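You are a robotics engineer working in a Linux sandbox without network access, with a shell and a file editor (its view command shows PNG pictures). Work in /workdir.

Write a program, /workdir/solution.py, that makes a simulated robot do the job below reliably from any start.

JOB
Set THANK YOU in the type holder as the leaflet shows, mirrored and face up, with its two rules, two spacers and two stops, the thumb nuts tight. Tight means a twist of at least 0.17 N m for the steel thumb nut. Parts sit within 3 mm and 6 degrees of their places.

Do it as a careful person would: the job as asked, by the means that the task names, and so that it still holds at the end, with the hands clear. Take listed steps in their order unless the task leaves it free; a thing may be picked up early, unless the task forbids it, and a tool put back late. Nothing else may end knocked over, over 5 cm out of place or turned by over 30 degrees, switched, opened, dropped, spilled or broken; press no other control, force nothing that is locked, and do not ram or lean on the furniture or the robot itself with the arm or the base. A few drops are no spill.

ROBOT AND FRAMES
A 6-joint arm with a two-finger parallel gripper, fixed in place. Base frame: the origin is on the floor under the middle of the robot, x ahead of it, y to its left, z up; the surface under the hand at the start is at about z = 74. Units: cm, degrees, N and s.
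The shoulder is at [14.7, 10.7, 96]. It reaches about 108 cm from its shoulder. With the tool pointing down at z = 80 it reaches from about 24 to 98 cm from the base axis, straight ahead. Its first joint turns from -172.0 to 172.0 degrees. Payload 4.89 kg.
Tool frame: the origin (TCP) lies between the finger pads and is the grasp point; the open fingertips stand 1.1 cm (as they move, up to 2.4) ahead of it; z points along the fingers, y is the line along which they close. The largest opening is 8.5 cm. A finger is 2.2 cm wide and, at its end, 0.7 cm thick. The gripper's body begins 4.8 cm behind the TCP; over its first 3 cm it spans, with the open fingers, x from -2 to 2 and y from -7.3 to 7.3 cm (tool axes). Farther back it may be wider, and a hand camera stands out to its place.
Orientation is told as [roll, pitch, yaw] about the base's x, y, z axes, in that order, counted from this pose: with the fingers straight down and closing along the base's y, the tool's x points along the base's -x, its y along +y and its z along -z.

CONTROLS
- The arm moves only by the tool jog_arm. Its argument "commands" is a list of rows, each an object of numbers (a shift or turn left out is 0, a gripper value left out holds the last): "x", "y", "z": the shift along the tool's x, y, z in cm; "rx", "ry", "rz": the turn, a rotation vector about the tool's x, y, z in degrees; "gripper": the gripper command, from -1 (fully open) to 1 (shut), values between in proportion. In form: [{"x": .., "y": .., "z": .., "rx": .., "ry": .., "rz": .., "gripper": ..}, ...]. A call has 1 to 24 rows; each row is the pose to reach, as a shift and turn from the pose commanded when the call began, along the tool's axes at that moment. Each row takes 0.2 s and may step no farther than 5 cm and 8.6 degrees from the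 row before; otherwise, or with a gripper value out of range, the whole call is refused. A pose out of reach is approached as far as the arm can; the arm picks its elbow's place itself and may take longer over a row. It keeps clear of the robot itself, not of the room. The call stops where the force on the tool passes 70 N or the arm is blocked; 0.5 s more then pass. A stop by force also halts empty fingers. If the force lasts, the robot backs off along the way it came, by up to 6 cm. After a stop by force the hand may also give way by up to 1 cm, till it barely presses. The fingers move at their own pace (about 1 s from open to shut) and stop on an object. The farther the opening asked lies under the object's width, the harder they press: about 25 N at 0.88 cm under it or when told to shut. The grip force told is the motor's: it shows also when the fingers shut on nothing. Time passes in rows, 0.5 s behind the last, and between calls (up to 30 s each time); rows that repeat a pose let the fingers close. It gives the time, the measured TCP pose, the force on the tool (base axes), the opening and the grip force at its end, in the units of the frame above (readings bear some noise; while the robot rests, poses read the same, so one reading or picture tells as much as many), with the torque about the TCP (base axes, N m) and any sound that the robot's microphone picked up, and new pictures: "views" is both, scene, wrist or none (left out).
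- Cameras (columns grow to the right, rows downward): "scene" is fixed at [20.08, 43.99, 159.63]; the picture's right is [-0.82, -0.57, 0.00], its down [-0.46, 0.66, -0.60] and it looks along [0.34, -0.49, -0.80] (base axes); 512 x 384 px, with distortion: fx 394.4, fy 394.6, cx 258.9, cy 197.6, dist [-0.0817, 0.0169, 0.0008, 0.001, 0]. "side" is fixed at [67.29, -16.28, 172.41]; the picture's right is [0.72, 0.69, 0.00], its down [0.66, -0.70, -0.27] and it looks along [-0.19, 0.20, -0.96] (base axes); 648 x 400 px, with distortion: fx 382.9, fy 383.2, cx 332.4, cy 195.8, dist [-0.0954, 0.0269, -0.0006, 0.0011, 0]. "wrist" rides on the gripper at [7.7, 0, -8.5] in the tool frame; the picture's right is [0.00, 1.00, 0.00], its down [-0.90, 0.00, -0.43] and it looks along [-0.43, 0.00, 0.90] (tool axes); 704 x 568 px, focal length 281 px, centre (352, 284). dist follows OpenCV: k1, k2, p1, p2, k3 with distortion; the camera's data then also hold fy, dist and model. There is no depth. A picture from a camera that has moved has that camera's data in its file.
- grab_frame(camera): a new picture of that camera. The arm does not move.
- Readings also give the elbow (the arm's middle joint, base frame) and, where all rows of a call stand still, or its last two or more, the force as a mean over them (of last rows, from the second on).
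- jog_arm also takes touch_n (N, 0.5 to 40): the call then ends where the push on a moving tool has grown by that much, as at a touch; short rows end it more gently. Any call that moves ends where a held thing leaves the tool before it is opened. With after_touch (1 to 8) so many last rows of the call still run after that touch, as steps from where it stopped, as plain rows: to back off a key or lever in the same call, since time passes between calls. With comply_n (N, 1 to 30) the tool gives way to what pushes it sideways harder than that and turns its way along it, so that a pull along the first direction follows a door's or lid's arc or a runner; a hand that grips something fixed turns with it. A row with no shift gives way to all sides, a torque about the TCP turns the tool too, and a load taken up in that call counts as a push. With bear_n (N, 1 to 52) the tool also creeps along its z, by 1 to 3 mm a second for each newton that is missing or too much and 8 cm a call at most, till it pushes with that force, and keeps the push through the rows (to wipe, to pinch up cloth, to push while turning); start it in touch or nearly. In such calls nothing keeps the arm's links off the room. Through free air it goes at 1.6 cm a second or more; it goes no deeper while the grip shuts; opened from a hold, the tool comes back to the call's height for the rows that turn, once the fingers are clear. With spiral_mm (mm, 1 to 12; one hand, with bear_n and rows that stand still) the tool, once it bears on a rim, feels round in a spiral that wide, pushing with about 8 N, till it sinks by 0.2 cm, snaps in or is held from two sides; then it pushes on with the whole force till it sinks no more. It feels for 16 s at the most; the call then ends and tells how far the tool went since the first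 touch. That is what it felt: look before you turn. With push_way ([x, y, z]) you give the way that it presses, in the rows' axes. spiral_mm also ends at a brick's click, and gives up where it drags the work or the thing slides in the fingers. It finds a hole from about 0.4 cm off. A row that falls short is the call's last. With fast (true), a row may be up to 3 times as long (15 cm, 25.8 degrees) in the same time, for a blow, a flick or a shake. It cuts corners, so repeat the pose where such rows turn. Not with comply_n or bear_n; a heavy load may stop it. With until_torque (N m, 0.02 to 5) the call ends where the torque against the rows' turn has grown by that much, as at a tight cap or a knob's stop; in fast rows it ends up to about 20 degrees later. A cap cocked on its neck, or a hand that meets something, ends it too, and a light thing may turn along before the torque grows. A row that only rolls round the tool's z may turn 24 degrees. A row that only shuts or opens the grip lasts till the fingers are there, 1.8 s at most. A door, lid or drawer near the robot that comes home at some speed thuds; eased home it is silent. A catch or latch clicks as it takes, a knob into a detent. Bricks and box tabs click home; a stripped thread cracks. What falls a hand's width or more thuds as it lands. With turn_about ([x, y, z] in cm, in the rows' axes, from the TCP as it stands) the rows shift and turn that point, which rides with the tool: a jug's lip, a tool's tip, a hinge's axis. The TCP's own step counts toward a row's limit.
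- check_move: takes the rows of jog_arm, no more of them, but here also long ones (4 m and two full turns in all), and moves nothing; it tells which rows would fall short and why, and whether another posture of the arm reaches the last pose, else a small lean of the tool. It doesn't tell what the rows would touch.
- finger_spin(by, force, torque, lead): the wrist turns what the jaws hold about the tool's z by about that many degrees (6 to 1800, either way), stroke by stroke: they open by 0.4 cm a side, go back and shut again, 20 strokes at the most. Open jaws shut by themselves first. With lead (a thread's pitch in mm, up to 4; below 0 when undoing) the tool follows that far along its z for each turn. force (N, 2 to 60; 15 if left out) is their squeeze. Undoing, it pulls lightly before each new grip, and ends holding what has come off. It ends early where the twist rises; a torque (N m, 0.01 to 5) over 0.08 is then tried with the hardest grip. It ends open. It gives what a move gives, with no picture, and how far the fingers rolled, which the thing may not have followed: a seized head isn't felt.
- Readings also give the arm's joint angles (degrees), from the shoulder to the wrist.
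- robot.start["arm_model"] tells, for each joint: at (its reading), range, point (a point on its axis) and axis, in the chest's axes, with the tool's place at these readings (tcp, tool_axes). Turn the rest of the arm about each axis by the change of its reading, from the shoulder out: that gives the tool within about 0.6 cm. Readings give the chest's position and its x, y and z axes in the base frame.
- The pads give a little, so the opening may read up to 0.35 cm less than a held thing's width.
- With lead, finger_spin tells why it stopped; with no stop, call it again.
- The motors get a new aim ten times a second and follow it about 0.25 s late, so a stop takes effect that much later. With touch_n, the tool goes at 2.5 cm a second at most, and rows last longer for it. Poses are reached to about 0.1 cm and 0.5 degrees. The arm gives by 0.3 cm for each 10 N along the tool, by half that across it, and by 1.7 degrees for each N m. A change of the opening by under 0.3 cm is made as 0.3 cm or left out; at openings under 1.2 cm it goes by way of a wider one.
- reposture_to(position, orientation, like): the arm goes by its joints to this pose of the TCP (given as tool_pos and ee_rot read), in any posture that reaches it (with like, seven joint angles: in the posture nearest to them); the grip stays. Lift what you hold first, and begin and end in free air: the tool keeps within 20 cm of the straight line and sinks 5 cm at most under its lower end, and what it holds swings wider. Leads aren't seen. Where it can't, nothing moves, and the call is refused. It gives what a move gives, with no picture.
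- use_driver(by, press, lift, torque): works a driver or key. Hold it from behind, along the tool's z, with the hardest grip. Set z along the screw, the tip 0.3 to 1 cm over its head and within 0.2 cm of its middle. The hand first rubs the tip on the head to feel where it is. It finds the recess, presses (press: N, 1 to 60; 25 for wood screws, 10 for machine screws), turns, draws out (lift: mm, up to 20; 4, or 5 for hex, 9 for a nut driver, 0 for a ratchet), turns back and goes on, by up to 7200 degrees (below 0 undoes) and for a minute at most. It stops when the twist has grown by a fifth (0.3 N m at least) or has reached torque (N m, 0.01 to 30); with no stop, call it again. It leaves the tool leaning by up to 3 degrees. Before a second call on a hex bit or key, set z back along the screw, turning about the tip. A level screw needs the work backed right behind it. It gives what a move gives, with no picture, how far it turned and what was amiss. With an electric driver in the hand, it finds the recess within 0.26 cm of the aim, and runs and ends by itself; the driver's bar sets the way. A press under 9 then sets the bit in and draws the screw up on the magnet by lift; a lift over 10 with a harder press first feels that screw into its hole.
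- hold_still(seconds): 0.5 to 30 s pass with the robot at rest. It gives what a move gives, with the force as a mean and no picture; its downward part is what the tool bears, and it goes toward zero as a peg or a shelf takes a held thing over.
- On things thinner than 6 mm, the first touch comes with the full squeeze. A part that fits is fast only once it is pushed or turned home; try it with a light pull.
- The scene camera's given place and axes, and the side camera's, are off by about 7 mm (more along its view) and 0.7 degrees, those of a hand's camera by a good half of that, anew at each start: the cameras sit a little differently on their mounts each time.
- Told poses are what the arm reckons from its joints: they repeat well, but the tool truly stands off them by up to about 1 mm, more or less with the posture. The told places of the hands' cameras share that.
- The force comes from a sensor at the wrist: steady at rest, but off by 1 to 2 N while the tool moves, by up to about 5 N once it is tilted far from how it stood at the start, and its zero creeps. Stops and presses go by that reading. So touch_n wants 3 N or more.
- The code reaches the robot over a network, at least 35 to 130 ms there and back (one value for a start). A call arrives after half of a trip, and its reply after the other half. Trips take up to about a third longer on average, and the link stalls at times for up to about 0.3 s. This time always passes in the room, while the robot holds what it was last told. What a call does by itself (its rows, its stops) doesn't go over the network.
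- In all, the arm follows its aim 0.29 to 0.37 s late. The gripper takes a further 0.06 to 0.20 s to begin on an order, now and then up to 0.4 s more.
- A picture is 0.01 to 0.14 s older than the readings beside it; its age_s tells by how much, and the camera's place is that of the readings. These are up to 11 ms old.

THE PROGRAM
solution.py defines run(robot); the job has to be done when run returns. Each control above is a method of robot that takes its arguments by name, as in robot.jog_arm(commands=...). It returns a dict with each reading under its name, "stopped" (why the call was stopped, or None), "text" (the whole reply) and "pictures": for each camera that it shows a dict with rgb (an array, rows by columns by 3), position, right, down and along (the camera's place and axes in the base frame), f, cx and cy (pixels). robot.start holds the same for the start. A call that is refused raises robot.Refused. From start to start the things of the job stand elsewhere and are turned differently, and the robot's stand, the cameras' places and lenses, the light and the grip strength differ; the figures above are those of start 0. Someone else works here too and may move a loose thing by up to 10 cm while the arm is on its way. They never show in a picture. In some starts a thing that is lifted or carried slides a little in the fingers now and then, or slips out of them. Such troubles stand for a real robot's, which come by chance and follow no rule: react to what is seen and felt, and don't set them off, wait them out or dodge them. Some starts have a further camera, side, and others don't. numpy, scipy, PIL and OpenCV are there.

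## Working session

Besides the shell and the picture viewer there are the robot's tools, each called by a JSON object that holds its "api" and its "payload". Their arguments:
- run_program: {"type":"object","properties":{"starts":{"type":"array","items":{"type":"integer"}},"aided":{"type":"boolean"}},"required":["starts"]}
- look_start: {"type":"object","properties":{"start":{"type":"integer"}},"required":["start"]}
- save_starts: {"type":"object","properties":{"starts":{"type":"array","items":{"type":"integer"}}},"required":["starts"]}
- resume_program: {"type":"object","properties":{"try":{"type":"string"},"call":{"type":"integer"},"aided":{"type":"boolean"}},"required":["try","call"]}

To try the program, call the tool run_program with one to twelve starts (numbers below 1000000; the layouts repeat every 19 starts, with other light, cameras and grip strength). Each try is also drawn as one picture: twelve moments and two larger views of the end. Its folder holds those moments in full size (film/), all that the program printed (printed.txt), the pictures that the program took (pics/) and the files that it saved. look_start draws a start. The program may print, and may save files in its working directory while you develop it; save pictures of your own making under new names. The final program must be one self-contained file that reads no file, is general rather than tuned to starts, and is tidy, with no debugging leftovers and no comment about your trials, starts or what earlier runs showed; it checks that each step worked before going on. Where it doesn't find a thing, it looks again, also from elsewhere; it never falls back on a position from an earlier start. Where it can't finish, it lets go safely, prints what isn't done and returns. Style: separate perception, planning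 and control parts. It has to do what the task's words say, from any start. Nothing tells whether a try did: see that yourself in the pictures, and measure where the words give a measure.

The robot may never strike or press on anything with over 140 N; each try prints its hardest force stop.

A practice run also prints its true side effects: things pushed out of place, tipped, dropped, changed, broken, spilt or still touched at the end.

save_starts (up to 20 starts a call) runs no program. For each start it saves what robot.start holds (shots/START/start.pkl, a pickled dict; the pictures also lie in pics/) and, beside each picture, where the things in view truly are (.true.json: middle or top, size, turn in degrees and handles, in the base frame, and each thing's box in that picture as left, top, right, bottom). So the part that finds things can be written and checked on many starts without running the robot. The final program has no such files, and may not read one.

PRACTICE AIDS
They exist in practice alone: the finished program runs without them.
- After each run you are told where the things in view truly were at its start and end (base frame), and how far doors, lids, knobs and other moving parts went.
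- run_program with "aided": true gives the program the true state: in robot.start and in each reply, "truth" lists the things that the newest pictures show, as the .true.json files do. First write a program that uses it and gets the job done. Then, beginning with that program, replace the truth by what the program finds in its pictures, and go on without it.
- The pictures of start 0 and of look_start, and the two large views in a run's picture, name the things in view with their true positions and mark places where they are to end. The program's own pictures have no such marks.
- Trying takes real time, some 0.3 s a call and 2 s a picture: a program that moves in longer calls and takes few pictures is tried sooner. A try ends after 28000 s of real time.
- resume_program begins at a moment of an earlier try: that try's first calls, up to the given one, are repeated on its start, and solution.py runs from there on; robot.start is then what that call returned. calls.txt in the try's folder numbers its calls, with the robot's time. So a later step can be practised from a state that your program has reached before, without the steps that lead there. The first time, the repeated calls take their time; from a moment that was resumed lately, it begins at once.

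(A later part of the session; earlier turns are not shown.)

```bash
cd /workdir; cat src/c_vision.py
```

```text
# ======================================================================================
# Perception: pictures and model fitting
# ======================================================================================

class Picture:
    """One picture with its camera. `mount` corrects the camera's told frame."""

    def __init__(self, data, mount=np.eye(4)):
        self.rgb = np.ascontiguousarray(data["rgb"][:, :, :3])
        self.smooth = cv2.GaussianBlur(self.rgb.astype(np.float32), (0, 0), 0.6)
        self.focal = np.array([data["f"], data.get("fy", data["f"])])
        self.centre = np.array([data["cx"], data["cy"]]) - 0.5
        self.distortion = data.get("dist")
        u, _, vt = np.linalg.svd(np.c_[data["right"], data["down"], data["along"]])
        self.told = np.eye(4)
        self.told[:3, :3], self.told[:3, 3] = u @ vt, data["position"]
        self.camera = self.told @ mount
        self.hidden = np.zeros(self.rgb.shape[:2], np.uint8)

    def show_hand(self, hand, opening, margin=3):
        """Note how the hand stood, and hide the gripper."""
        self.hand, self.opening = hand, opening
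        self.hidden = self.cover([(gripper_boxes(opening), hand)], margin)

    @property
    def eye(self):
        return self.camera[:3, 3]

    def lens(self, points):
        """The pixels of points that are given in the camera's frame."""
        p = points[..., :2] / np.maximum(points[..., 2:], 0.3)
        if self.distortion is not None:
            k1, k2, p1, p2, k3 = self.distortion
            p = np.clip(p, -1.5, 1.5)
            x, y = p[..., 0], p[..., 1]
            r = x * x + y * y
            gain = 1 + r * (k1 + r * (k2 + r * k3))
            p = np.stack([x * gain + 2 * p1 * x * y + p2 * (r + 2 * x * x),
                          y * gain + 2 * p2 * x * y + p1 * (r + 2 * y * y)], -1)
        return self.centre + self.focal * p

    def project(self, points):
        return self.lens(apply(inverse(self.camera), points))

    def on_level(self, pixels, z):
        """Where the rays of pixels meet the level z (for a lens without distortion)."""
        p = (np.asarray(pixels, float) - self.centre) / self.focal
        rays = np.concatenate([p, np.ones_like(p[..., :1])], -1) @ self.camera[:3, :3].T
        return self.eye + rays * (z - self.eye[2]) / np.minimum(rays[..., 2:], -1e-3)

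    def cover(self, things, margin=2):
        """A mask of the pixels that things, as (boxes, frame), take up."""
        mask = np.zeros_like(self.hidden)
        for boxes, T in things:
            for box in boxes:
                pixels = np.clip(self.project(apply(T, corners(box))), -2e4, 2e4)
                cv2.fillConvexPoly(mask, cv2.convexHull(np.round(pixels).astype(np.int32)), 1)
        return cv2.dilate(mask, np.ones((2 * margin + 1,) * 2, np.uint8))

    def sample(self, image, pixels, outside=0):
        pixels = pixels.astype(np.float32)
        return cv2.remap(image, pixels[..., 0], pixels[..., 1], cv2.INTER_LINEAR,
                         borderValue=(outside,) * 3)

    def plan_pixels(self, T, half_x, half_y, step):
        """The pixels of a grid in the xy plane of a frame; rows grow with y, columns with x."""
        nx, ny = round(half_x / step), round(half_y / step)
        x, y = np.meshgrid(np.arange(-nx, nx + 1) * step, np.arange(-ny, ny + 1) * step)
        return self.project(apply(T, np.stack([x, y, 0 * x], -1)))


@dataclass
class Sighting:
    """A shape in a picture; place(x) is its frame in the camera's frame for the unknowns x."""
    picture: Picture
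    shape: Shape
    place: callable
    hidden: np.ndarray = None   # the pixels to leave out
    screens: tuple = ()         # things that may stand before it, each (boxes, frame)


@dataclass
class Fit:
    x: np.ndarray
    support: float      # the share of the edge points in view that the pictures confirm
    count: int          # how many edge points were in view


def find_edges(sighting, x, reach):
    """Match the shape's visible edge points with steps of colour up to `reach` pixels away."""
    picture, shape, T = sighting.picture, sighting.shape, sighting.place(x)
    hidden = picture.hidden if sighting.hidden is None else sighting.hidden
    at = picture.lens(apply(T, shape.points))
    along = picture.lens(apply(T, shape.points + 0.01 * shape.tangents)) - at
    along /= np.linalg.norm(along, axis=1, keepdims=True) + 1e-12
    across = np.c_[-along[:, 1], along[:, 0]]
    inside = ((at > 4) & (at < np.array(hidden.shape[::-1]) - 5)).all(1)
    for boxes, screen in sighting.screens:
        camera = inverse(screen) @ picture.camera
        inside &= in_view(apply(camera @ T, shape.points), camera[:3, 3], boxes)
    index = np.flatnonzero(shape.visible_from(inverse(T)[:3, 3]) & inside)
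    index = index[hidden[tuple(np.round(at[index, ::-1]).astype(int).T)] == 0]

    apart = at[index][None] - at[index][:, None]
    crowded = ((np.abs(np.einsum("ijk,ik->ij", apart, across[index])) < 2.5)
               & (np.abs(np.einsum("ijk,ik->ij", apart, along[index])) < 4)
               & (np.abs(along[index] @ along[index].T) > 0.97)
               & (np.abs(shape.points[index, 2] - shape.points[index, 2:]) > 0.05))
    index = index[~crowded.any(1)]
    if not len(index):
        return index, np.zeros((0, 2)), np.zeros((0, 2)), np.zeros(0)
    at, along, across = at[index], along[index], across[index]

    steps = np.arange(-reach - 1, reach + 1.01, 0.5)
    lines = at[:, None] + steps[None, :, None] * across[:, None]
    profile = sum(picture.sample(picture.smooth, lines + k * along[:, None]) for k in (-1, 0, 1)) / 3
    change = profile[:, 2:] - profile[:, :-2]
    strength = np.linalg.norm(change, axis=2) / (profile.mean(axis=(1, 2))[:, None] + 30)
    lighter = picture.lens(apply(T, shape.points[index] + 0.01 * shape.lighter[index])) - at
    against = change.sum(2) * (lighter * across).sum(1)[:, None] < 0
    strength *= np.maximum(1 - against * np.linalg.norm(shape.lighter[index], axis=1)[:, None], 0)
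    before, middle, after = strength[:, :-2], strength[:, 1:-1], strength[:, 2:]
    nearness = np.exp(-0.5 * (steps[2:-2] / (0.6 * reach)) ** 2)
    score = middle * (middle >= before) * (middle > after) * nearness
    best = np.arange(len(index)), score.argmax(1)
    curvature = np.minimum(before[best] - 2 * middle[best] + after[best], -1e-6)
    offset = steps[2:-2][best[1]] + 0.25 * (before[best] - after[best]) / curvature
    weight = np.clip((middle[best] - 0.03) / 0.07, 0, 1) * (score[best] > 0)
    return index, at + np.clip(offset, -reach, reach)[:, None] * across, across, weight


def fit(sightings, guess, spread, reaches=(5, 3, 2, 1.5)):
    """Adjust the unknowns, known to about `spread`, till the shapes lie on the pictures' edges."""
    guess, spread = np.array(guess, float), np.array(spread, float)
    x = guess.copy()
    for reach in reaches:
        matches = [find_edges(s, x, reach) for s in sightings]
        weight = np.concatenate([m[3] for m in matches])

        def misfit(values):
            return np.concatenate([
                ((s.picture.lens(apply(s.place(values), s.shape.points[index])) - at) * across).sum(1)
                for s, (index, at, across, _) in zip(sightings, matches)])

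        error = misfit(x)
        slopes = np.stack([(misfit(x + d) - error) * 1e3 for d in np.eye(len(x)) * 1e-3], 1)
        step = np.zeros(len(x))
        for scale in np.geomspace(reach, max(0.35, reach / 6), 6):
            trust = weight / (1 + ((error + slopes @ step) / scale) ** 2) ** 2
            normal = slopes.T @ (slopes * trust[:, None]) + np.diag(spread ** -2.0)
            step = -np.linalg.solve(normal, slopes.T @ (trust * error) + (x - guess) / spread ** 2)
        x = x + step
    confirmed = (np.abs(misfit(x)) < 0.8) & (weight > 0.2)
    return Fit(x, float(confirmed.mean()) if len(confirmed) else 0.0, len(confirmed))


def lying(picture, shape, T, hidden=None):
    """The sighting of a shape near the frame T; the unknowns shift and turn it on the level."""
    to_camera = inverse(picture.camera)
    return Sighting(picture, shape, lambda x: to_camera @ slid(T, x), hidden)


def slid(T, x):
    """The frame T, shifted by x[0], x[1] and turned about the vertical by x[2]."""
    return frame(*(T[:3, 3] + (x[0], x[1], 0)), yaw=x[2]) @ frame(*-T[:3, 3]) @ T


def blueness(rgb):
    """How much bluer than red the pixels are, whatever their brightness."""
    rgb = np.asarray(rgb, np.float32) + 6
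    return np.log(rgb[..., 2] / rgb[..., 0])


def guess_holder(picture, centre, half, step, table_z, yaws):
    """The best match of the holder's plan in a square of the table: (score, frame)."""
    pixels = picture.plan_pixels(frame(*centre, table_z + RAIL_Z), half, half, step)
    known = picture.sample(np.float32(picture.hidden == 0), pixels) > 0.5
    plan = cv2.GaussianBlur(picture.sample(blueness(picture.smooth), pixels), (0, 0), 0.7)
    if known.sum() < 100:
        return 0.0, None
    plan[~known] = np.percentile(plan[known], 20)
    reach = round(14 / step)
    x, y = np.meshgrid(*[np.arange(-reach, reach + 1) * step] * 2)
    best = 0.0, None
    for yaw in yaws:
        points = apply(HOLDER_MIDDLE @ frame(yaw=-yaw), np.stack([x, y, 0 * x], -1))
        model = np.zeros(x.shape, np.float32)
        for box in HOLDER.boxes:
            inside = box_distance(points + (0, 0, 0.1), box) < 0
            model[inside] = np.maximum(model[inside], 1.0 if box[5] == RAIL_Z else 0.5)
        model = cv2.GaussianBlur(model, (0, 0), 0.9)
        near = np.float32(box_distance(points, HOLDER.boxes[0]) < 2.5)
        model = (model - model[near > 0].mean()) * near
        count = near.sum()
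        product = cv2.matchTemplate(plan, model, cv2.TM_CCORR)
        mean = cv2.matchTemplate(plan, near, cv2.TM_CCORR) / count
        variance = cv2.matchTemplate(plan * plan, near, cv2.TM_CCORR) / count - mean ** 2
        score = product / np.sqrt((model ** 2).sum() * count * (np.maximum(variance, 0) + 0.005))
        _, top, _, place = cv2.minMaxLoc(score)
        if top > best[0]:
            middle = centre + (np.array(place) + reach - round(half / step)) * step
            best = top, frame(*middle, table_z, yaw=yaw) @ inverse(HOLDER_MIDDLE)
    return best


def first_estimate(pictures, guesses):
    """The camera's mount and the holder's frame, from where each picture puts the holder."""
    middles = np.array([coordinates(T @ HOLDER_MIDDLE) for T in guesses])
    rows = np.vstack([np.c_[np.eye(2), -p.told[:2, :3]] for p in pictures] + [0.2 * np.eye(5)[2:]])
    x = np.linalg.lstsq(rows, np.r_[middles[:, :2].ravel(), 0, 0, 0], rcond=None)[0]
    yaw = middles[0, 5] + np.mean(wrap(middles[:, 5] - middles[0, 5]))
    return frame(*x[2:]), frame(*x[:2], middles[0, 2], yaw=yaw) @ inverse(HOLDER_MIDDLE)


def calibrate(pictures, mount, holder):
    """The mount and the holder's frame that fit all pictures best, and the fit's support."""
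    def moved(x):
        return holder @ HOLDER_MIDDLE @ frame(*x[6:9], yaw=x[9]) @ inverse(HOLDER_MIDDLE)

    sightings = [Sighting(p, HOLDER, lambda x, p=p: inverse(p.told @ frame(*x[:6])) @ moved(x))
                 for p in pictures]
    result = fit(sightings, np.r_[coordinates(mount), 0, 0, 0, 0], [0.5] * 6 + [2, 2, 0.5, 5],
                 (8, 6, 4, 3, 2, 1.5, 1.5))
    return frame(*result.x[:6]), moved(result.x), result.support
```

```bash
cd /workdir; cat src/d_finding.py
```

```text
# ======================================================================================
# Perception: finding the parts and the leaflets
# ======================================================================================

def disc(radius):
    return cv2.getStructuringElement(cv2.MORPH_ELLIPSE, (2 * round(radius) + 1,) * 2)


class Pattern:
    """The tops of some kinds as two-tone pictures, each (kind, outline, bright polygons)."""

    FINE = 0.02

    def __init__(self, tops, level, spacing, turn_step):
        self.kinds = [top[0] for top in tops]
        self.level = level
        self.turns = np.arange(0, max(kind.period for kind in self.kinds), turn_step)
        half = np.abs(np.concatenate([top[1] for top in tops])).max(0)
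        axes = [np.arange(-(h // s), h // s + 1) * s for h, s in zip(half, spacing)]
        self.points = np.stack(np.meshgrid(*axes), -1).reshape(-1, 2)
        self.masks = np.float32([self._paint([outline]) > 0.6 for _, outline, _ in tops]).T
        tones = np.float32([self._paint(bright) for _, _, bright in tops]).T
        tones = (tones - (tones * self.masks).sum(0) / self.masks.sum(0)) * self.masks
        self.tones = tones / np.linalg.norm(tones, axis=0)

    def _paint(self, polygons):
        canvas = np.zeros((601, 601), np.float32)
        cv2.fillPoly(canvas, [np.int32(np.round(np.array(p) / self.FINE)) + 300 for p in polygons], 1)
        columns, rows = np.int32(np.round(self.points / self.FINE)).T + 300
        return cv2.GaussianBlur(canvas, (0, 0), 0.08 / self.FINE)[rows, columns]

    def match(self, plan, seeds, step, noise):
        """The best correlation at each seed of a plan, with its kind's number and its turn."""
        best = np.zeros((len(seeds), 3))
        count = self.masks.sum(0)
        for turn in self.turns:
            x, y = np.float32(frame(yaw=turn)[:2, :2] @ self.points.T / step)
            patches = cv2.remap(plan, seeds[:, :1] + x, seeds[:, 1:] + y, cv2.INTER_LINEAR)
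            spread = (patches * patches) @ self.masks - (patches @ self.masks) ** 2 / count
            scores = patches @ self.tones / np.sqrt(np.maximum(spread, 0) + count * noise ** 2)
            better = scores.max(1) > best[:, 0]
            best[better] = np.c_[scores.max(1), scores.argmax(1), np.full(len(seeds), turn)][better]
        return best


def rectangle(kind, margin=0.0):
    x, y = kind.length / 2 + margin, kind.width / 2 + margin
    return [(-x, -y), (x, -y), (x, y), (-x, y)]


LETTER_TOPS = Pattern([(k, rectangle(k, -0.1), GLYPHS[k.name]) for k in LETTERS.values()],
                      TYPE_HIGH, (0.14, 0.14), 8)
RULE_TOP = Pattern([(RULE, rectangle(RULE, -0.1), [STRIPE])], TYPE_HIGH, (0.6, 0.12), 1.5)
STOP_TOP = Pattern([(STOP, rectangle(STOP, 1.0), [rectangle(STOP, 1.2), rectangle(STOP, 0.15)])],
                   STOP_FLAT, (0.45, 0.35), 8)
SPACER_TOP = Pattern([(SPACER, rectangle(SPACER, 0.5), [rectangle(SPACER)])],
                     SPACER.height, (0.2, 0.2), 10)
NUT_TOP = Pattern([(NUT, arc(0, 0, 1.6), [arc(0, 0, NUT_RADIUS)])], NUT.height, (0.2, 0.2), 10)


class Table:
    """The table top, with its colour in the wrist camera, the holder and the leaflets."""

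    def __init__(self, holder, picture):
        self.holder = holder
        self.leaflets = []
        pixels = picture.plan_pixels(self.middle, 22, 14, 0.5)
        known = picture.sample(np.float32(picture.hidden == 0), pixels) > 0.99
        self.colour = np.median(picture.sample(picture.smooth, pixels)[known], axis=0)

    @property
    def middle(self):
        return self.holder @ HOLDER_MIDDLE

    @property
    def z(self):
        return self.holder[2, 3]

    @property
    def fixtures(self):
        return [(HOLDER.boxes, self.holder)] + self.leaflets

    def on_holder(self, part):
        points = apply(inverse(self.holder) @ part.frame, part.kind.shape.surface)
        return box_distance(points, (*HOLDER.boxes[0][:4], -9, 9)).min() < -0.4

    def within_reach(self, place):
        """Whether a place lies on this job's share of the table."""
        x, y, _ = apply(inverse(self.middle), (*place[:2], self.z))
        return abs(x) < 46 and -45 < y < 36

    def tones(self, picture):
        """How much lighter and how much bluer than the table the pixels are, as logarithms."""
        ratio = np.log((picture.smooth + 6) / (self.colour + 6))
        return ratio.mean(2), ratio[..., 2] - ratio[..., 0]

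    def bare(self, picture):
        """A mask of the pixels that show the table, in light or shade."""
        light, blue = self.tones(picture)
        return np.uint8((np.abs(blue) < 0.14) & (light > -0.75) & (picture.hidden == 0))

    def metal(self, picture, name):
        """A mask of the pixels that have the colour of an upward face of a metal."""
        light, blue = self.tones(picture)
        light -= np.median(light[self.bare(picture) > 0])
        if name == "brass":
            face = (light < -0.6) | (light > cv2.blur(light, (31, 31)) + 0.3)
            return (blue < -0.25) | (face & (blue < 0.12))
        if name == "steel":
            return (blue > 0.12) & (blue < 0.42) & (light > -0.15)
        return (blue > 0.18) & (blue < 0.48) & (light < -0.55)

    def find_leaflets(self, pictures):
        """Leaflets stand on the wide patches behind the holder where no picture shows the table."""
        step, half_x, half_y, strip = 0.25, 64, 9, self.middle @ frame(0, 19)
        bare = seen = 0
        for picture in pictures:
            pixels = picture.plan_pixels(strip, half_x, half_y, step)
            bare += picture.sample(np.float32(cv2.erode(self.bare(picture), disc(2))), pixels)
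            seen += picture.sample(np.float32(picture.hidden == 0), pixels)
        solid = cv2.morphologyEx(np.uint8((seen > 0.5) & (bare < 0.5)), cv2.MORPH_CLOSE, disc(2))
        labels, count = ndimage.label(cv2.morphologyEx(solid, cv2.MORPH_OPEN, np.ones((17, 17))))
        self.leaflets = []
        for label in range(1, count + 1):
            columns = np.flatnonzero((labels == label).any(0))
            front = (labels == label).argmax(0)[columns]
            if len(columns) * step > 8 and np.median(front) > 0:
                x, y = columns * step - half_x, front * step - half_y
                turn = np.median(np.arctan2(y[20:] - y[:-20], x[20:] - x[:-20]))
                turn = np.clip((turn + math.atan(np.polyfit(x, y, 1)[0])) / 2, -0.15, 0.15)
                foot = frame(x.mean(), np.median(y), roll=LEAFLET_SLOPE, yaw=math.degrees(turn))
                board = (x[0] - x.mean(), x[-1] - x.mean(), 0, LEAFLET_LENGTH, -0.3, 0)
                self.leaflets.append(([board], strip @ foot))


def find_parts(picture, table, centre, half, hidden):
    """The upright parts that stand on a square of the table."""
    step = 0.12
    light, blue = table.tones(picture)
    brass = (blue < -0.2) | (light < -0.6) | ((light > cv2.blur(light, (31, 31)) + 0.3) & (blue < 0.05))
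    dark, steel = (light < -0.4) & (blue > 0), (light > -0.4) & (blue > 0.12)
    pixels = picture.plan_pixels(frame(*centre, table.z + 2), half, half, 2 * step)
    covered = picture.sample(np.float32((table.bare(picture) | hidden) == 0), pixels) > 0.5
    vast = cv2.morphologyEx(np.uint8(covered), cv2.MORPH_OPEN, disc(3.5 / (2 * step)))
    found = []
    for pattern, image, colour, radius, noise in (
            (RULE_TOP, light, brass, 0.45, 0.08), (LETTER_TOPS, light, brass, 0.55, 0.08),
            (STOP_TOP, light, dark, 0.9, 0.08), (SPACER_TOP, blue, steel, 0.6, 0.03),
            (NUT_TOP, blue, steel, 0.6, 0.03)):
        pixels = picture.plan_pixels(frame(*centre, table.z + pattern.level), half, half, step)
        mask = np.uint8(picture.sample(np.float32(colour & (hidden == 0)), pixels) > 0.5)
        mask = cv2.morphologyEx(mask, cv2.MORPH_CLOSE, disc(0.45 / step))
        mask = cv2.erode(mask, disc(radius / step)) > cv2.resize(vast, mask.shape)
        seeds = np.float32(np.argwhere(mask)[:30000, ::-1])
        if not len(seeds):
            continue
        scores, numbers, turns = pattern.match(picture.sample(image, pixels), seeds, step, noise).T
        places = np.c_[centre + (seeds - round(half / step)) * step, np.full(len(seeds), table.z)]
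        while scores.max() > 0.55:
            best = scores.argmax()
            kind, T = pattern.kinds[int(numbers[best])], frame(*places[best], yaw=turns[best])
            for guess in [T, T @ frame(yaw=180)] if kind is STOP else [T]:
                part = settle(picture, Part(kind, guess), hidden)
                part.quality *= scores[best]
                found.append(part)
            scores[box_distance(apply(inverse(T), places), kind.box) < 0.5] = 0
    parts, taken = [], np.zeros_like(hidden)
    for part in sorted(found, key=lambda part: -part.quality - 0.3 * (part.kind is RULE)):
        if part.quality > 0.5 and share(picture, part, taken) < 0.3 and not table.on_holder(part):
            parts.append(part)
            taken |= picture.cover([part.solid], 0)
    return parts


def share(picture, part, mask):
    """How much of the part's top lies on a mask."""
    top = picture.project(apply(part.frame, part.kind.shape.surface))
    return float(picture.sample(np.float32(mask), top[None]).mean())


def range_of(picture, T):
    """The distance of a place from the camera, counted longer the more it is seen aslant."""
    offset = picture.eye - T[:3, 3]
    return offset @ offset / offset[2]


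def settle(picture, part, hidden):
    """The part, slid on its level till its edges fit the picture."""
    kind, T = part.kind, part.frame
    scale = picture.focal[0] / np.linalg.norm(picture.eye - T[:3, 3])
    coarse = (0.8 * scale, 0.6 * scale, 0.5 * scale) if kind.length > 5 else ()
    result = fit([lying(picture, kind.shape, T, hidden)], (0, 0, 0), (1, 1, 8), coarse + (4, 3, 2, 1.5))
    T = slid(T, result.x)
    for guess in [T @ frame(x) for x in (-0.8, -0.4, 0.4, 0.8)] if kind is RULE else ():
        other = fit([lying(picture, kind.shape, guess, hidden)], (0, 0, 0), (1, 1, 8), (3, 2, 1.5))
        if other.support > result.support:
            result, T = other, slid(guess, other.x)
    in_view = share(picture, Part(kind, T), hidden == 0)
    wholeness = min(1.0, in_view + 0.2) if kind.length > 5 else in_view ** 2
    return Part(kind, T, result.support * wholeness, range_of(picture, T))


def find_clutter(picture, table, centre, half, hidden):
    """The places on a square of the table where something unknown lies."""
    step = 0.2
    pixels = picture.plan_pixels(frame(*centre, table.z + 1.5), half, half, step)
    unknown = picture.sample(np.float32((table.bare(picture) | hidden) == 0), pixels) > 0.5
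    unknown = cv2.morphologyEx(np.uint8(unknown), cv2.MORPH_OPEN, disc(0.5 / step))
    return centre + (np.argwhere(unknown[::2, ::2])[:, ::-1] * 2 - round(half / step)) * step


class Scene:
    """What is known to be on the table: loose parts, parts that are set, and unknown things."""

    def __init__(self, table):
        self.table = table
        self.loose, self.set = [], []
        self.clutter = np.zeros((0, 2))

    def mask(self, picture, parts, margin=1):
        return picture.hidden | picture.cover(self.table.fixtures + [p.solid for p in parts], margin)

    def update(self, picture, centre, half):
        """Take in what a picture shows of a square of the table."""
        table, hidden = self.table, self.mask(picture, self.set)
        found = find_parts(picture, table, centre, half, hidden)
        bare = table.bare(picture) > hidden

        def gone(part):
            away = range_of(picture, part.frame)
            if away < 25 and np.abs(part.frame[:2, 3] - centre).max() < half - part.kind.length / 2 - 1:
                return share(picture, part, hidden == 0) > 0.9 or share(picture, part, bare) > 0.6
            return away < 42 and share(picture, part, bare) > 0.8

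        self.loose = [part for part in self.loose if not gone(part)]
        for part in found:
            rivals = [other for other in self.loose if other.overlaps(part)]
            if all(part.supersedes(other) for other in rivals):
                self.loose = [other for other in self.loose if other not in rivals] + [part]
        self.note_clutter(picture, centre, half)

    def note_clutter(self, picture, centre, half):
        hidden = self.mask(picture, self.set + self.loose, margin=4)
        self.clutter = find_clutter(picture, self.table, centre, half, hidden)

    def screens(self, T):
        """The holder and the known parts close to a frame, each as (boxes, frame)."""
        close = [p.solid for p in self.set + self.loose if distance(p.frame, T) < 8]
        return self.table.fixtures[:1] + close

    def occupied(self, T):
        """Whether the origin of a frame lies inside a known part or the holder."""
        return any(box_distance((inverse(screen) @ T)[:3, 3], box) < 0
                   for boxes, screen in self.screens(T) for box in boxes)

    def forget(self, part):
        self.loose = [other for other in self.loose if other.kind is not part.kind or not other.overlaps(part)]

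    def nearest(self, part):
        """The newest sighting of a part, which may have been moved."""
        parts = [other for other in self.loose
                 if other.kind is part.kind and distance(other.frame, part.frame) < 13]
        if not parts:
            raise Trouble(f"the {part.kind.name} is no longer where it was")
        return min(parts, key=lambda other: distance(other.frame, part.frame))


# ======================================================================================
# Perception: a part that lies anyhow, as after a fall
# ======================================================================================

VIEW_DIRECTIONS = Rotation.create_group("I").apply(np.array([1, 2, 7]) / math.sqrt(54))


class Evidence:
    """What a picture tells of a lost part: where its metal shows, and how edges run there."""

    def __init__(self, picture, scene, kind):
        table = scene.table
        self.picture = picture
        self.known = picture.hidden | picture.cover(
            table.leaflets + [part.solid for part in scene.set + scene.loose], 2)
        self.metal = np.where(table.metal(picture, kind.metal), 1, -1).astype(np.float32)
        self.metal[(self.known > 0) & ((self.metal > 0) | (picture.hidden > 0))] = 0
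        image = np.log(picture.smooth + 20)
        x, y = cv2.Sobel(image, -1, 1, 0) / 8, cv2.Sobel(image, -1, 0, 1) / 8
        strength = (x * x + y * y).sum(2) + 0.04 ** 2
        self.grain = np.dstack([(y * y - x * x).sum(2), (-2 * x * y).sum(2)]) / strength[..., None]
        self.grain[picture.hidden > 0] = 0
        self.grain[self.known > 0] *= 0.5

    def blur(self, pixels):
        self.maps = np.dstack([cv2.GaussianBlur(self.grain, (0, 0), pixels) * (1 + pixels / 1.5),
                               cv2.GaussianBlur(self.metal, (0, 0), pixels)])


def suspects(evidence, table, centre, half, step=0.4):
    """Points over a square of the table that show unexplained metal in the pictures."""
    across = np.arange(-half, half + step / 2, step)
    grid = np.stack(np.meshgrid(centre[0] + across, centre[1] + across, table.z + np.arange(0.4, 11, step)), -1)
    grid = grid.reshape(len(across), -1, 3)
    votes = np.array([e.picture.sample(e.metal, e.picture.project(grid)) for e in evidence])
    return grid[(votes.mean(0) > 0.35) & (votes.min(0) > -0.5)]


class PoseSearch:
    """Climbs from many random poses of a part to those that several pictures agree on."""

    def __init__(self, kind, evidence, table):
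        self.kind, self.evidence, self.table = kind, evidence, table
        self.random = np.random.default_rng(0)
        shape, middle = kind.shape, kind.middle[:3, 3]
        every = max(1, len(shape.points) // 70)
        self.points, self.tangents = shape.points[::every] - middle, shape.tangents[::every]
        self.visible = np.array([shape.visible_from(middle + 20 * way)[::every] for way in VIEW_DIRECTIONS])
        faces, self.normals = shape.faces()
        self.faces, self.corners = faces - middle, corners(kind.box) - middle

    def score(self, turns, places):
        """How well poses, as rotation matrices and places of the middle, explain the pictures."""
        total = 0
        upward = np.maximum(turns[:, 2] @ self.normals.T - 0.3, 0)
        for view in self.evidence:
            picture, to_camera = view.picture, inverse(view.picture.camera)
            turn, place = (to_camera[:3, :3] @ turns).transpose(0, 2, 1), apply(to_camera, places)[:, None]
            at = picture.lens(self.points @ turn + place)
            along = picture.lens((self.points + 0.05 * self.tangents) @ turn + place) - at
            angle = 2 * np.arctan2(along[..., 1], along[..., 0])
            grain = picture.sample(view.maps, at)
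            match = grain[..., 0] * np.cos(angle) + grain[..., 1] * np.sin(angle)
            toward = np.einsum("nij,ni->nj", turns, picture.eye - places)
            visible = self.visible[(toward @ VIEW_DIRECTIONS.T).argmax(1)]
            metal = picture.sample(view.maps, picture.lens(self.faces @ turn + place))[..., 2]
            total += 2 * ((match - 0.2) * visible).mean(1) + (metal * upward).sum(1) / upward.sum(1)
        return total / len(self.evidence)

    def above_table(self, turns, places):
        depth = (turns[:, 2] @ self.corners.T).min(1) if self.kind is not NUT else -0.65
        return np.c_[places[:, :2], np.maximum(places[:, 2], self.table.z - depth)]

    def best(self, seeds, starts=6000, climbers=200, tries=12):
        """The frames of the part that score best, from seeds on or in it."""
        random = self.random
        lean = random.normal(size=(starts, 2)) * random.choice((0, 0.35), (starts, 1))
        turns = (Rotation.from_rotvec(np.c_[lean, random.uniform(-np.pi, np.pi, starts)]).as_matrix()
                 @ np.array(QUARTER_TURNS)[random.integers(24, size=starts), :3, :3])
        places = random.choice(seeds, starts) + random.normal((0, 0, -0.6), 0.4, (starts, 3))
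        turns, places = turns[None], self.above_table(turns, places)[None]
        for size in np.geomspace(0.6, 0.06, 14):
            for view in self.evidence:
                view.blur(1 + 5 * size)
            scores = self.score(turns.reshape(-1, 3, 3), places.reshape(-1, 3)).reshape(len(turns), -1)
            order = np.argsort(-scores.max(0))[:climbers]
            chosen = scores.argmax(0)[order], order
            turn, place = turns[chosen], places[chosen]
            steps = random.normal(size=(tries, len(order), 6)) * size * (random.random((tries, len(order), 6)) < 0.5)
            steps[0] = 0
            nudge = steps[..., 3:].reshape(-1, 3) / np.hypot(self.corners[0], np.roll(self.corners[0], 1))[[2, 0, 1]]
            turns = turn @ Rotation.from_rotvec(nudge).as_matrix().reshape(tries, -1, 3, 3)
            places = place + steps[..., :3]
            places = self.above_table(turns.reshape(-1, 3, 3), places.reshape(-1, 3)).reshape(places.shape)
        return [frame(*p) @ turned(R) @ inverse(self.kind.middle) for R, p in zip(turn, place)]


def refine(kind, T, pictures, scene):
    """The part near the frame T, fitted to the edges in all pictures."""
    middle = T @ kind.middle

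    def moved(x):
        return middle @ frame(*x) @ inverse(kind.middle)

    screens = scene.screens(T)
    sightings = [Sighting(p, kind.shape, lambda x, p=p: inverse(p.camera) @ moved(x), screens=screens)
                 for p in pictures]
    result = fit(sightings, np.zeros(6), (0.3, 0.3, 0.3, 6, 6, 6), (6, 3.5, 2))
    return Part(kind, moved(result.x), result.support, 15.0, inspected=True), result.count


def alike(kind, A, B):
    """Whether a part looks about the same in two frames."""
    step = inverse(A @ kind.middle) @ B @ kind.middle
    return np.linalg.norm(step[:3, 3]) < 0.5 and max(tilt_of(step), abs(wrap(yaw_of(step), kind.period))) < 12


def locate(kind, pictures, scene, centre):
    """The part of a kind that lies near a place, however it is turned, or None."""
    table, evidence = scene.table, [Evidence(picture, scene, kind) for picture in pictures]
    seeds = np.r_[suspects(evidence, table, centre, 3.5 + kind.length / 3), [(*centre, table.z + 4)]]
    turns = [turn for turn in QUARTER_TURNS if np.abs(np.abs(turn[:3, :3]) @ kind.half - kind.half).max() < 0.45]
    poses = [T for T in PoseSearch(kind, evidence, table).best(seeds)
             if kind is NUT or not scene.occupied(T @ kind.middle)]
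    guesses = []
    for T in (kind.turned(pose, turn) for pose in poses for turn in turns):
        if len(guesses) < 24 and not any(alike(kind, T, other) for other in guesses):
            guesses.append(T)
    fitted = [refine(kind, T, pictures, scene) for T in guesses]
    part, _ = max(fitted, key=lambda pair: (pair[0].quality - 0.4) * pair[1], default=(None, 0))
    return part and part.plain(table.holder)


def unexplained(picture, scene, kind, half):
    """The places under the camera where the metal of a kind shows and no known part is."""
    step, centre, table = 0.15, picture.eye[:2], scene.table
    pixels = picture.plan_pixels(frame(*centre, table.z + 1.5), half, half, step)
    covered = picture.sample(np.float32((table.bare(picture) | scene.mask(picture, [])) == 0), pixels) > 0.5
    vast = cv2.dilate(cv2.morphologyEx(np.uint8(covered), cv2.MORPH_OPEN, disc(3.5 / step)), disc(1 / step))
    metal = np.uint8(picture.sample(Evidence(picture, scene, kind).metal, pixels) > 0.5)
    metal = cv2.morphologyEx(cv2.morphologyEx(metal, cv2.MORPH_CLOSE, disc(2)), cv2.MORPH_OPEN, disc(2))
    _, _, sizes, middles = cv2.connectedComponentsWithStats(np.uint8(metal > vast))
    large = sizes[1:, cv2.CC_STAT_AREA] * step ** 2 > 0.18 * kind.length * kind.width
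    places = centre + (middles[1:][large] - round(half / step)) * step
    return [place for place in places if table.within_reach(place)]


# ======================================================================================
# Perception: close measurements over the holder
# ======================================================================================

def measure_holder(picture, holder, parts):
    """The holder as this picture shows it, which cancels the camera's and the arm's errors."""
    hidden = picture.hidden | picture.cover([part.solid for part in parts], 3)
    to_camera = inverse(picture.camera)
    sighting = Sighting(picture, HOLDER, lambda x: to_camera @ holder @ frame(*x[:3], yaw=x[3]), hidden)
    result = fit([sighting], np.zeros(4), (0.1, 0.1, 0.05, 0.2), (4, 3, 2, 1.5))
    return holder @ frame(*result.x[:3], yaw=result.x[3]) if result.support > 0.5 else holder


def measure_part(picture, kind, T, spread, hidden, screens=()):
    """The part near the frame T; `spread` tells how it may be shifted and turned about its top."""
    top = frame(z=kind.height)
    seen = inverse(picture.camera) @ T @ top
    sighting = Sighting(picture, kind.shape, lambda x: seen @ frame(*x) @ inverse(top), hidden, screens)
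    result = fit([sighting], np.zeros(6), spread, (6, 4, 3, 2, 1.5))
    return Part(kind, T @ top @ frame(*result.x) @ inverse(top), result.support * (result.count > 20))


def measure_held(picture, kind, held):
    """The part in the fingers: as it was gripped, unless it fits better slid along the pads."""
    hidden = picture.cover([(finger_boxes(picture.opening), picture.hand)], 0)
    pads = frame(z=0.6 - finger_reach(picture.opening))

    def best(spread, *slides):
        guesses = [picture.hand @ pads @ frame(x, 0, z, pitch=pitch) @ inverse(pads) @ held
                   for x, z, pitch in itertools.product(*slides)]
        return max((measure_part(picture, kind, T, spread, hidden) for T in guesses), key=lambda part: part.quality)

    firm = best((0.3, 0.1, 0.005, 0.1, 0.1, 0.1), (0, -0.3, 0.3), (0,), (0,))
    if kind is NUT:  # its one face tells too little of its height and lean
        return firm
    loose = best((0.3, 0.1, 0.3, 0.1, 5, 0.1), (0, -0.4, 0.4), (0, -0.5), (0, -12, 12))
    return loose if loose.quality > firm.quality + 0.08 else firm
```

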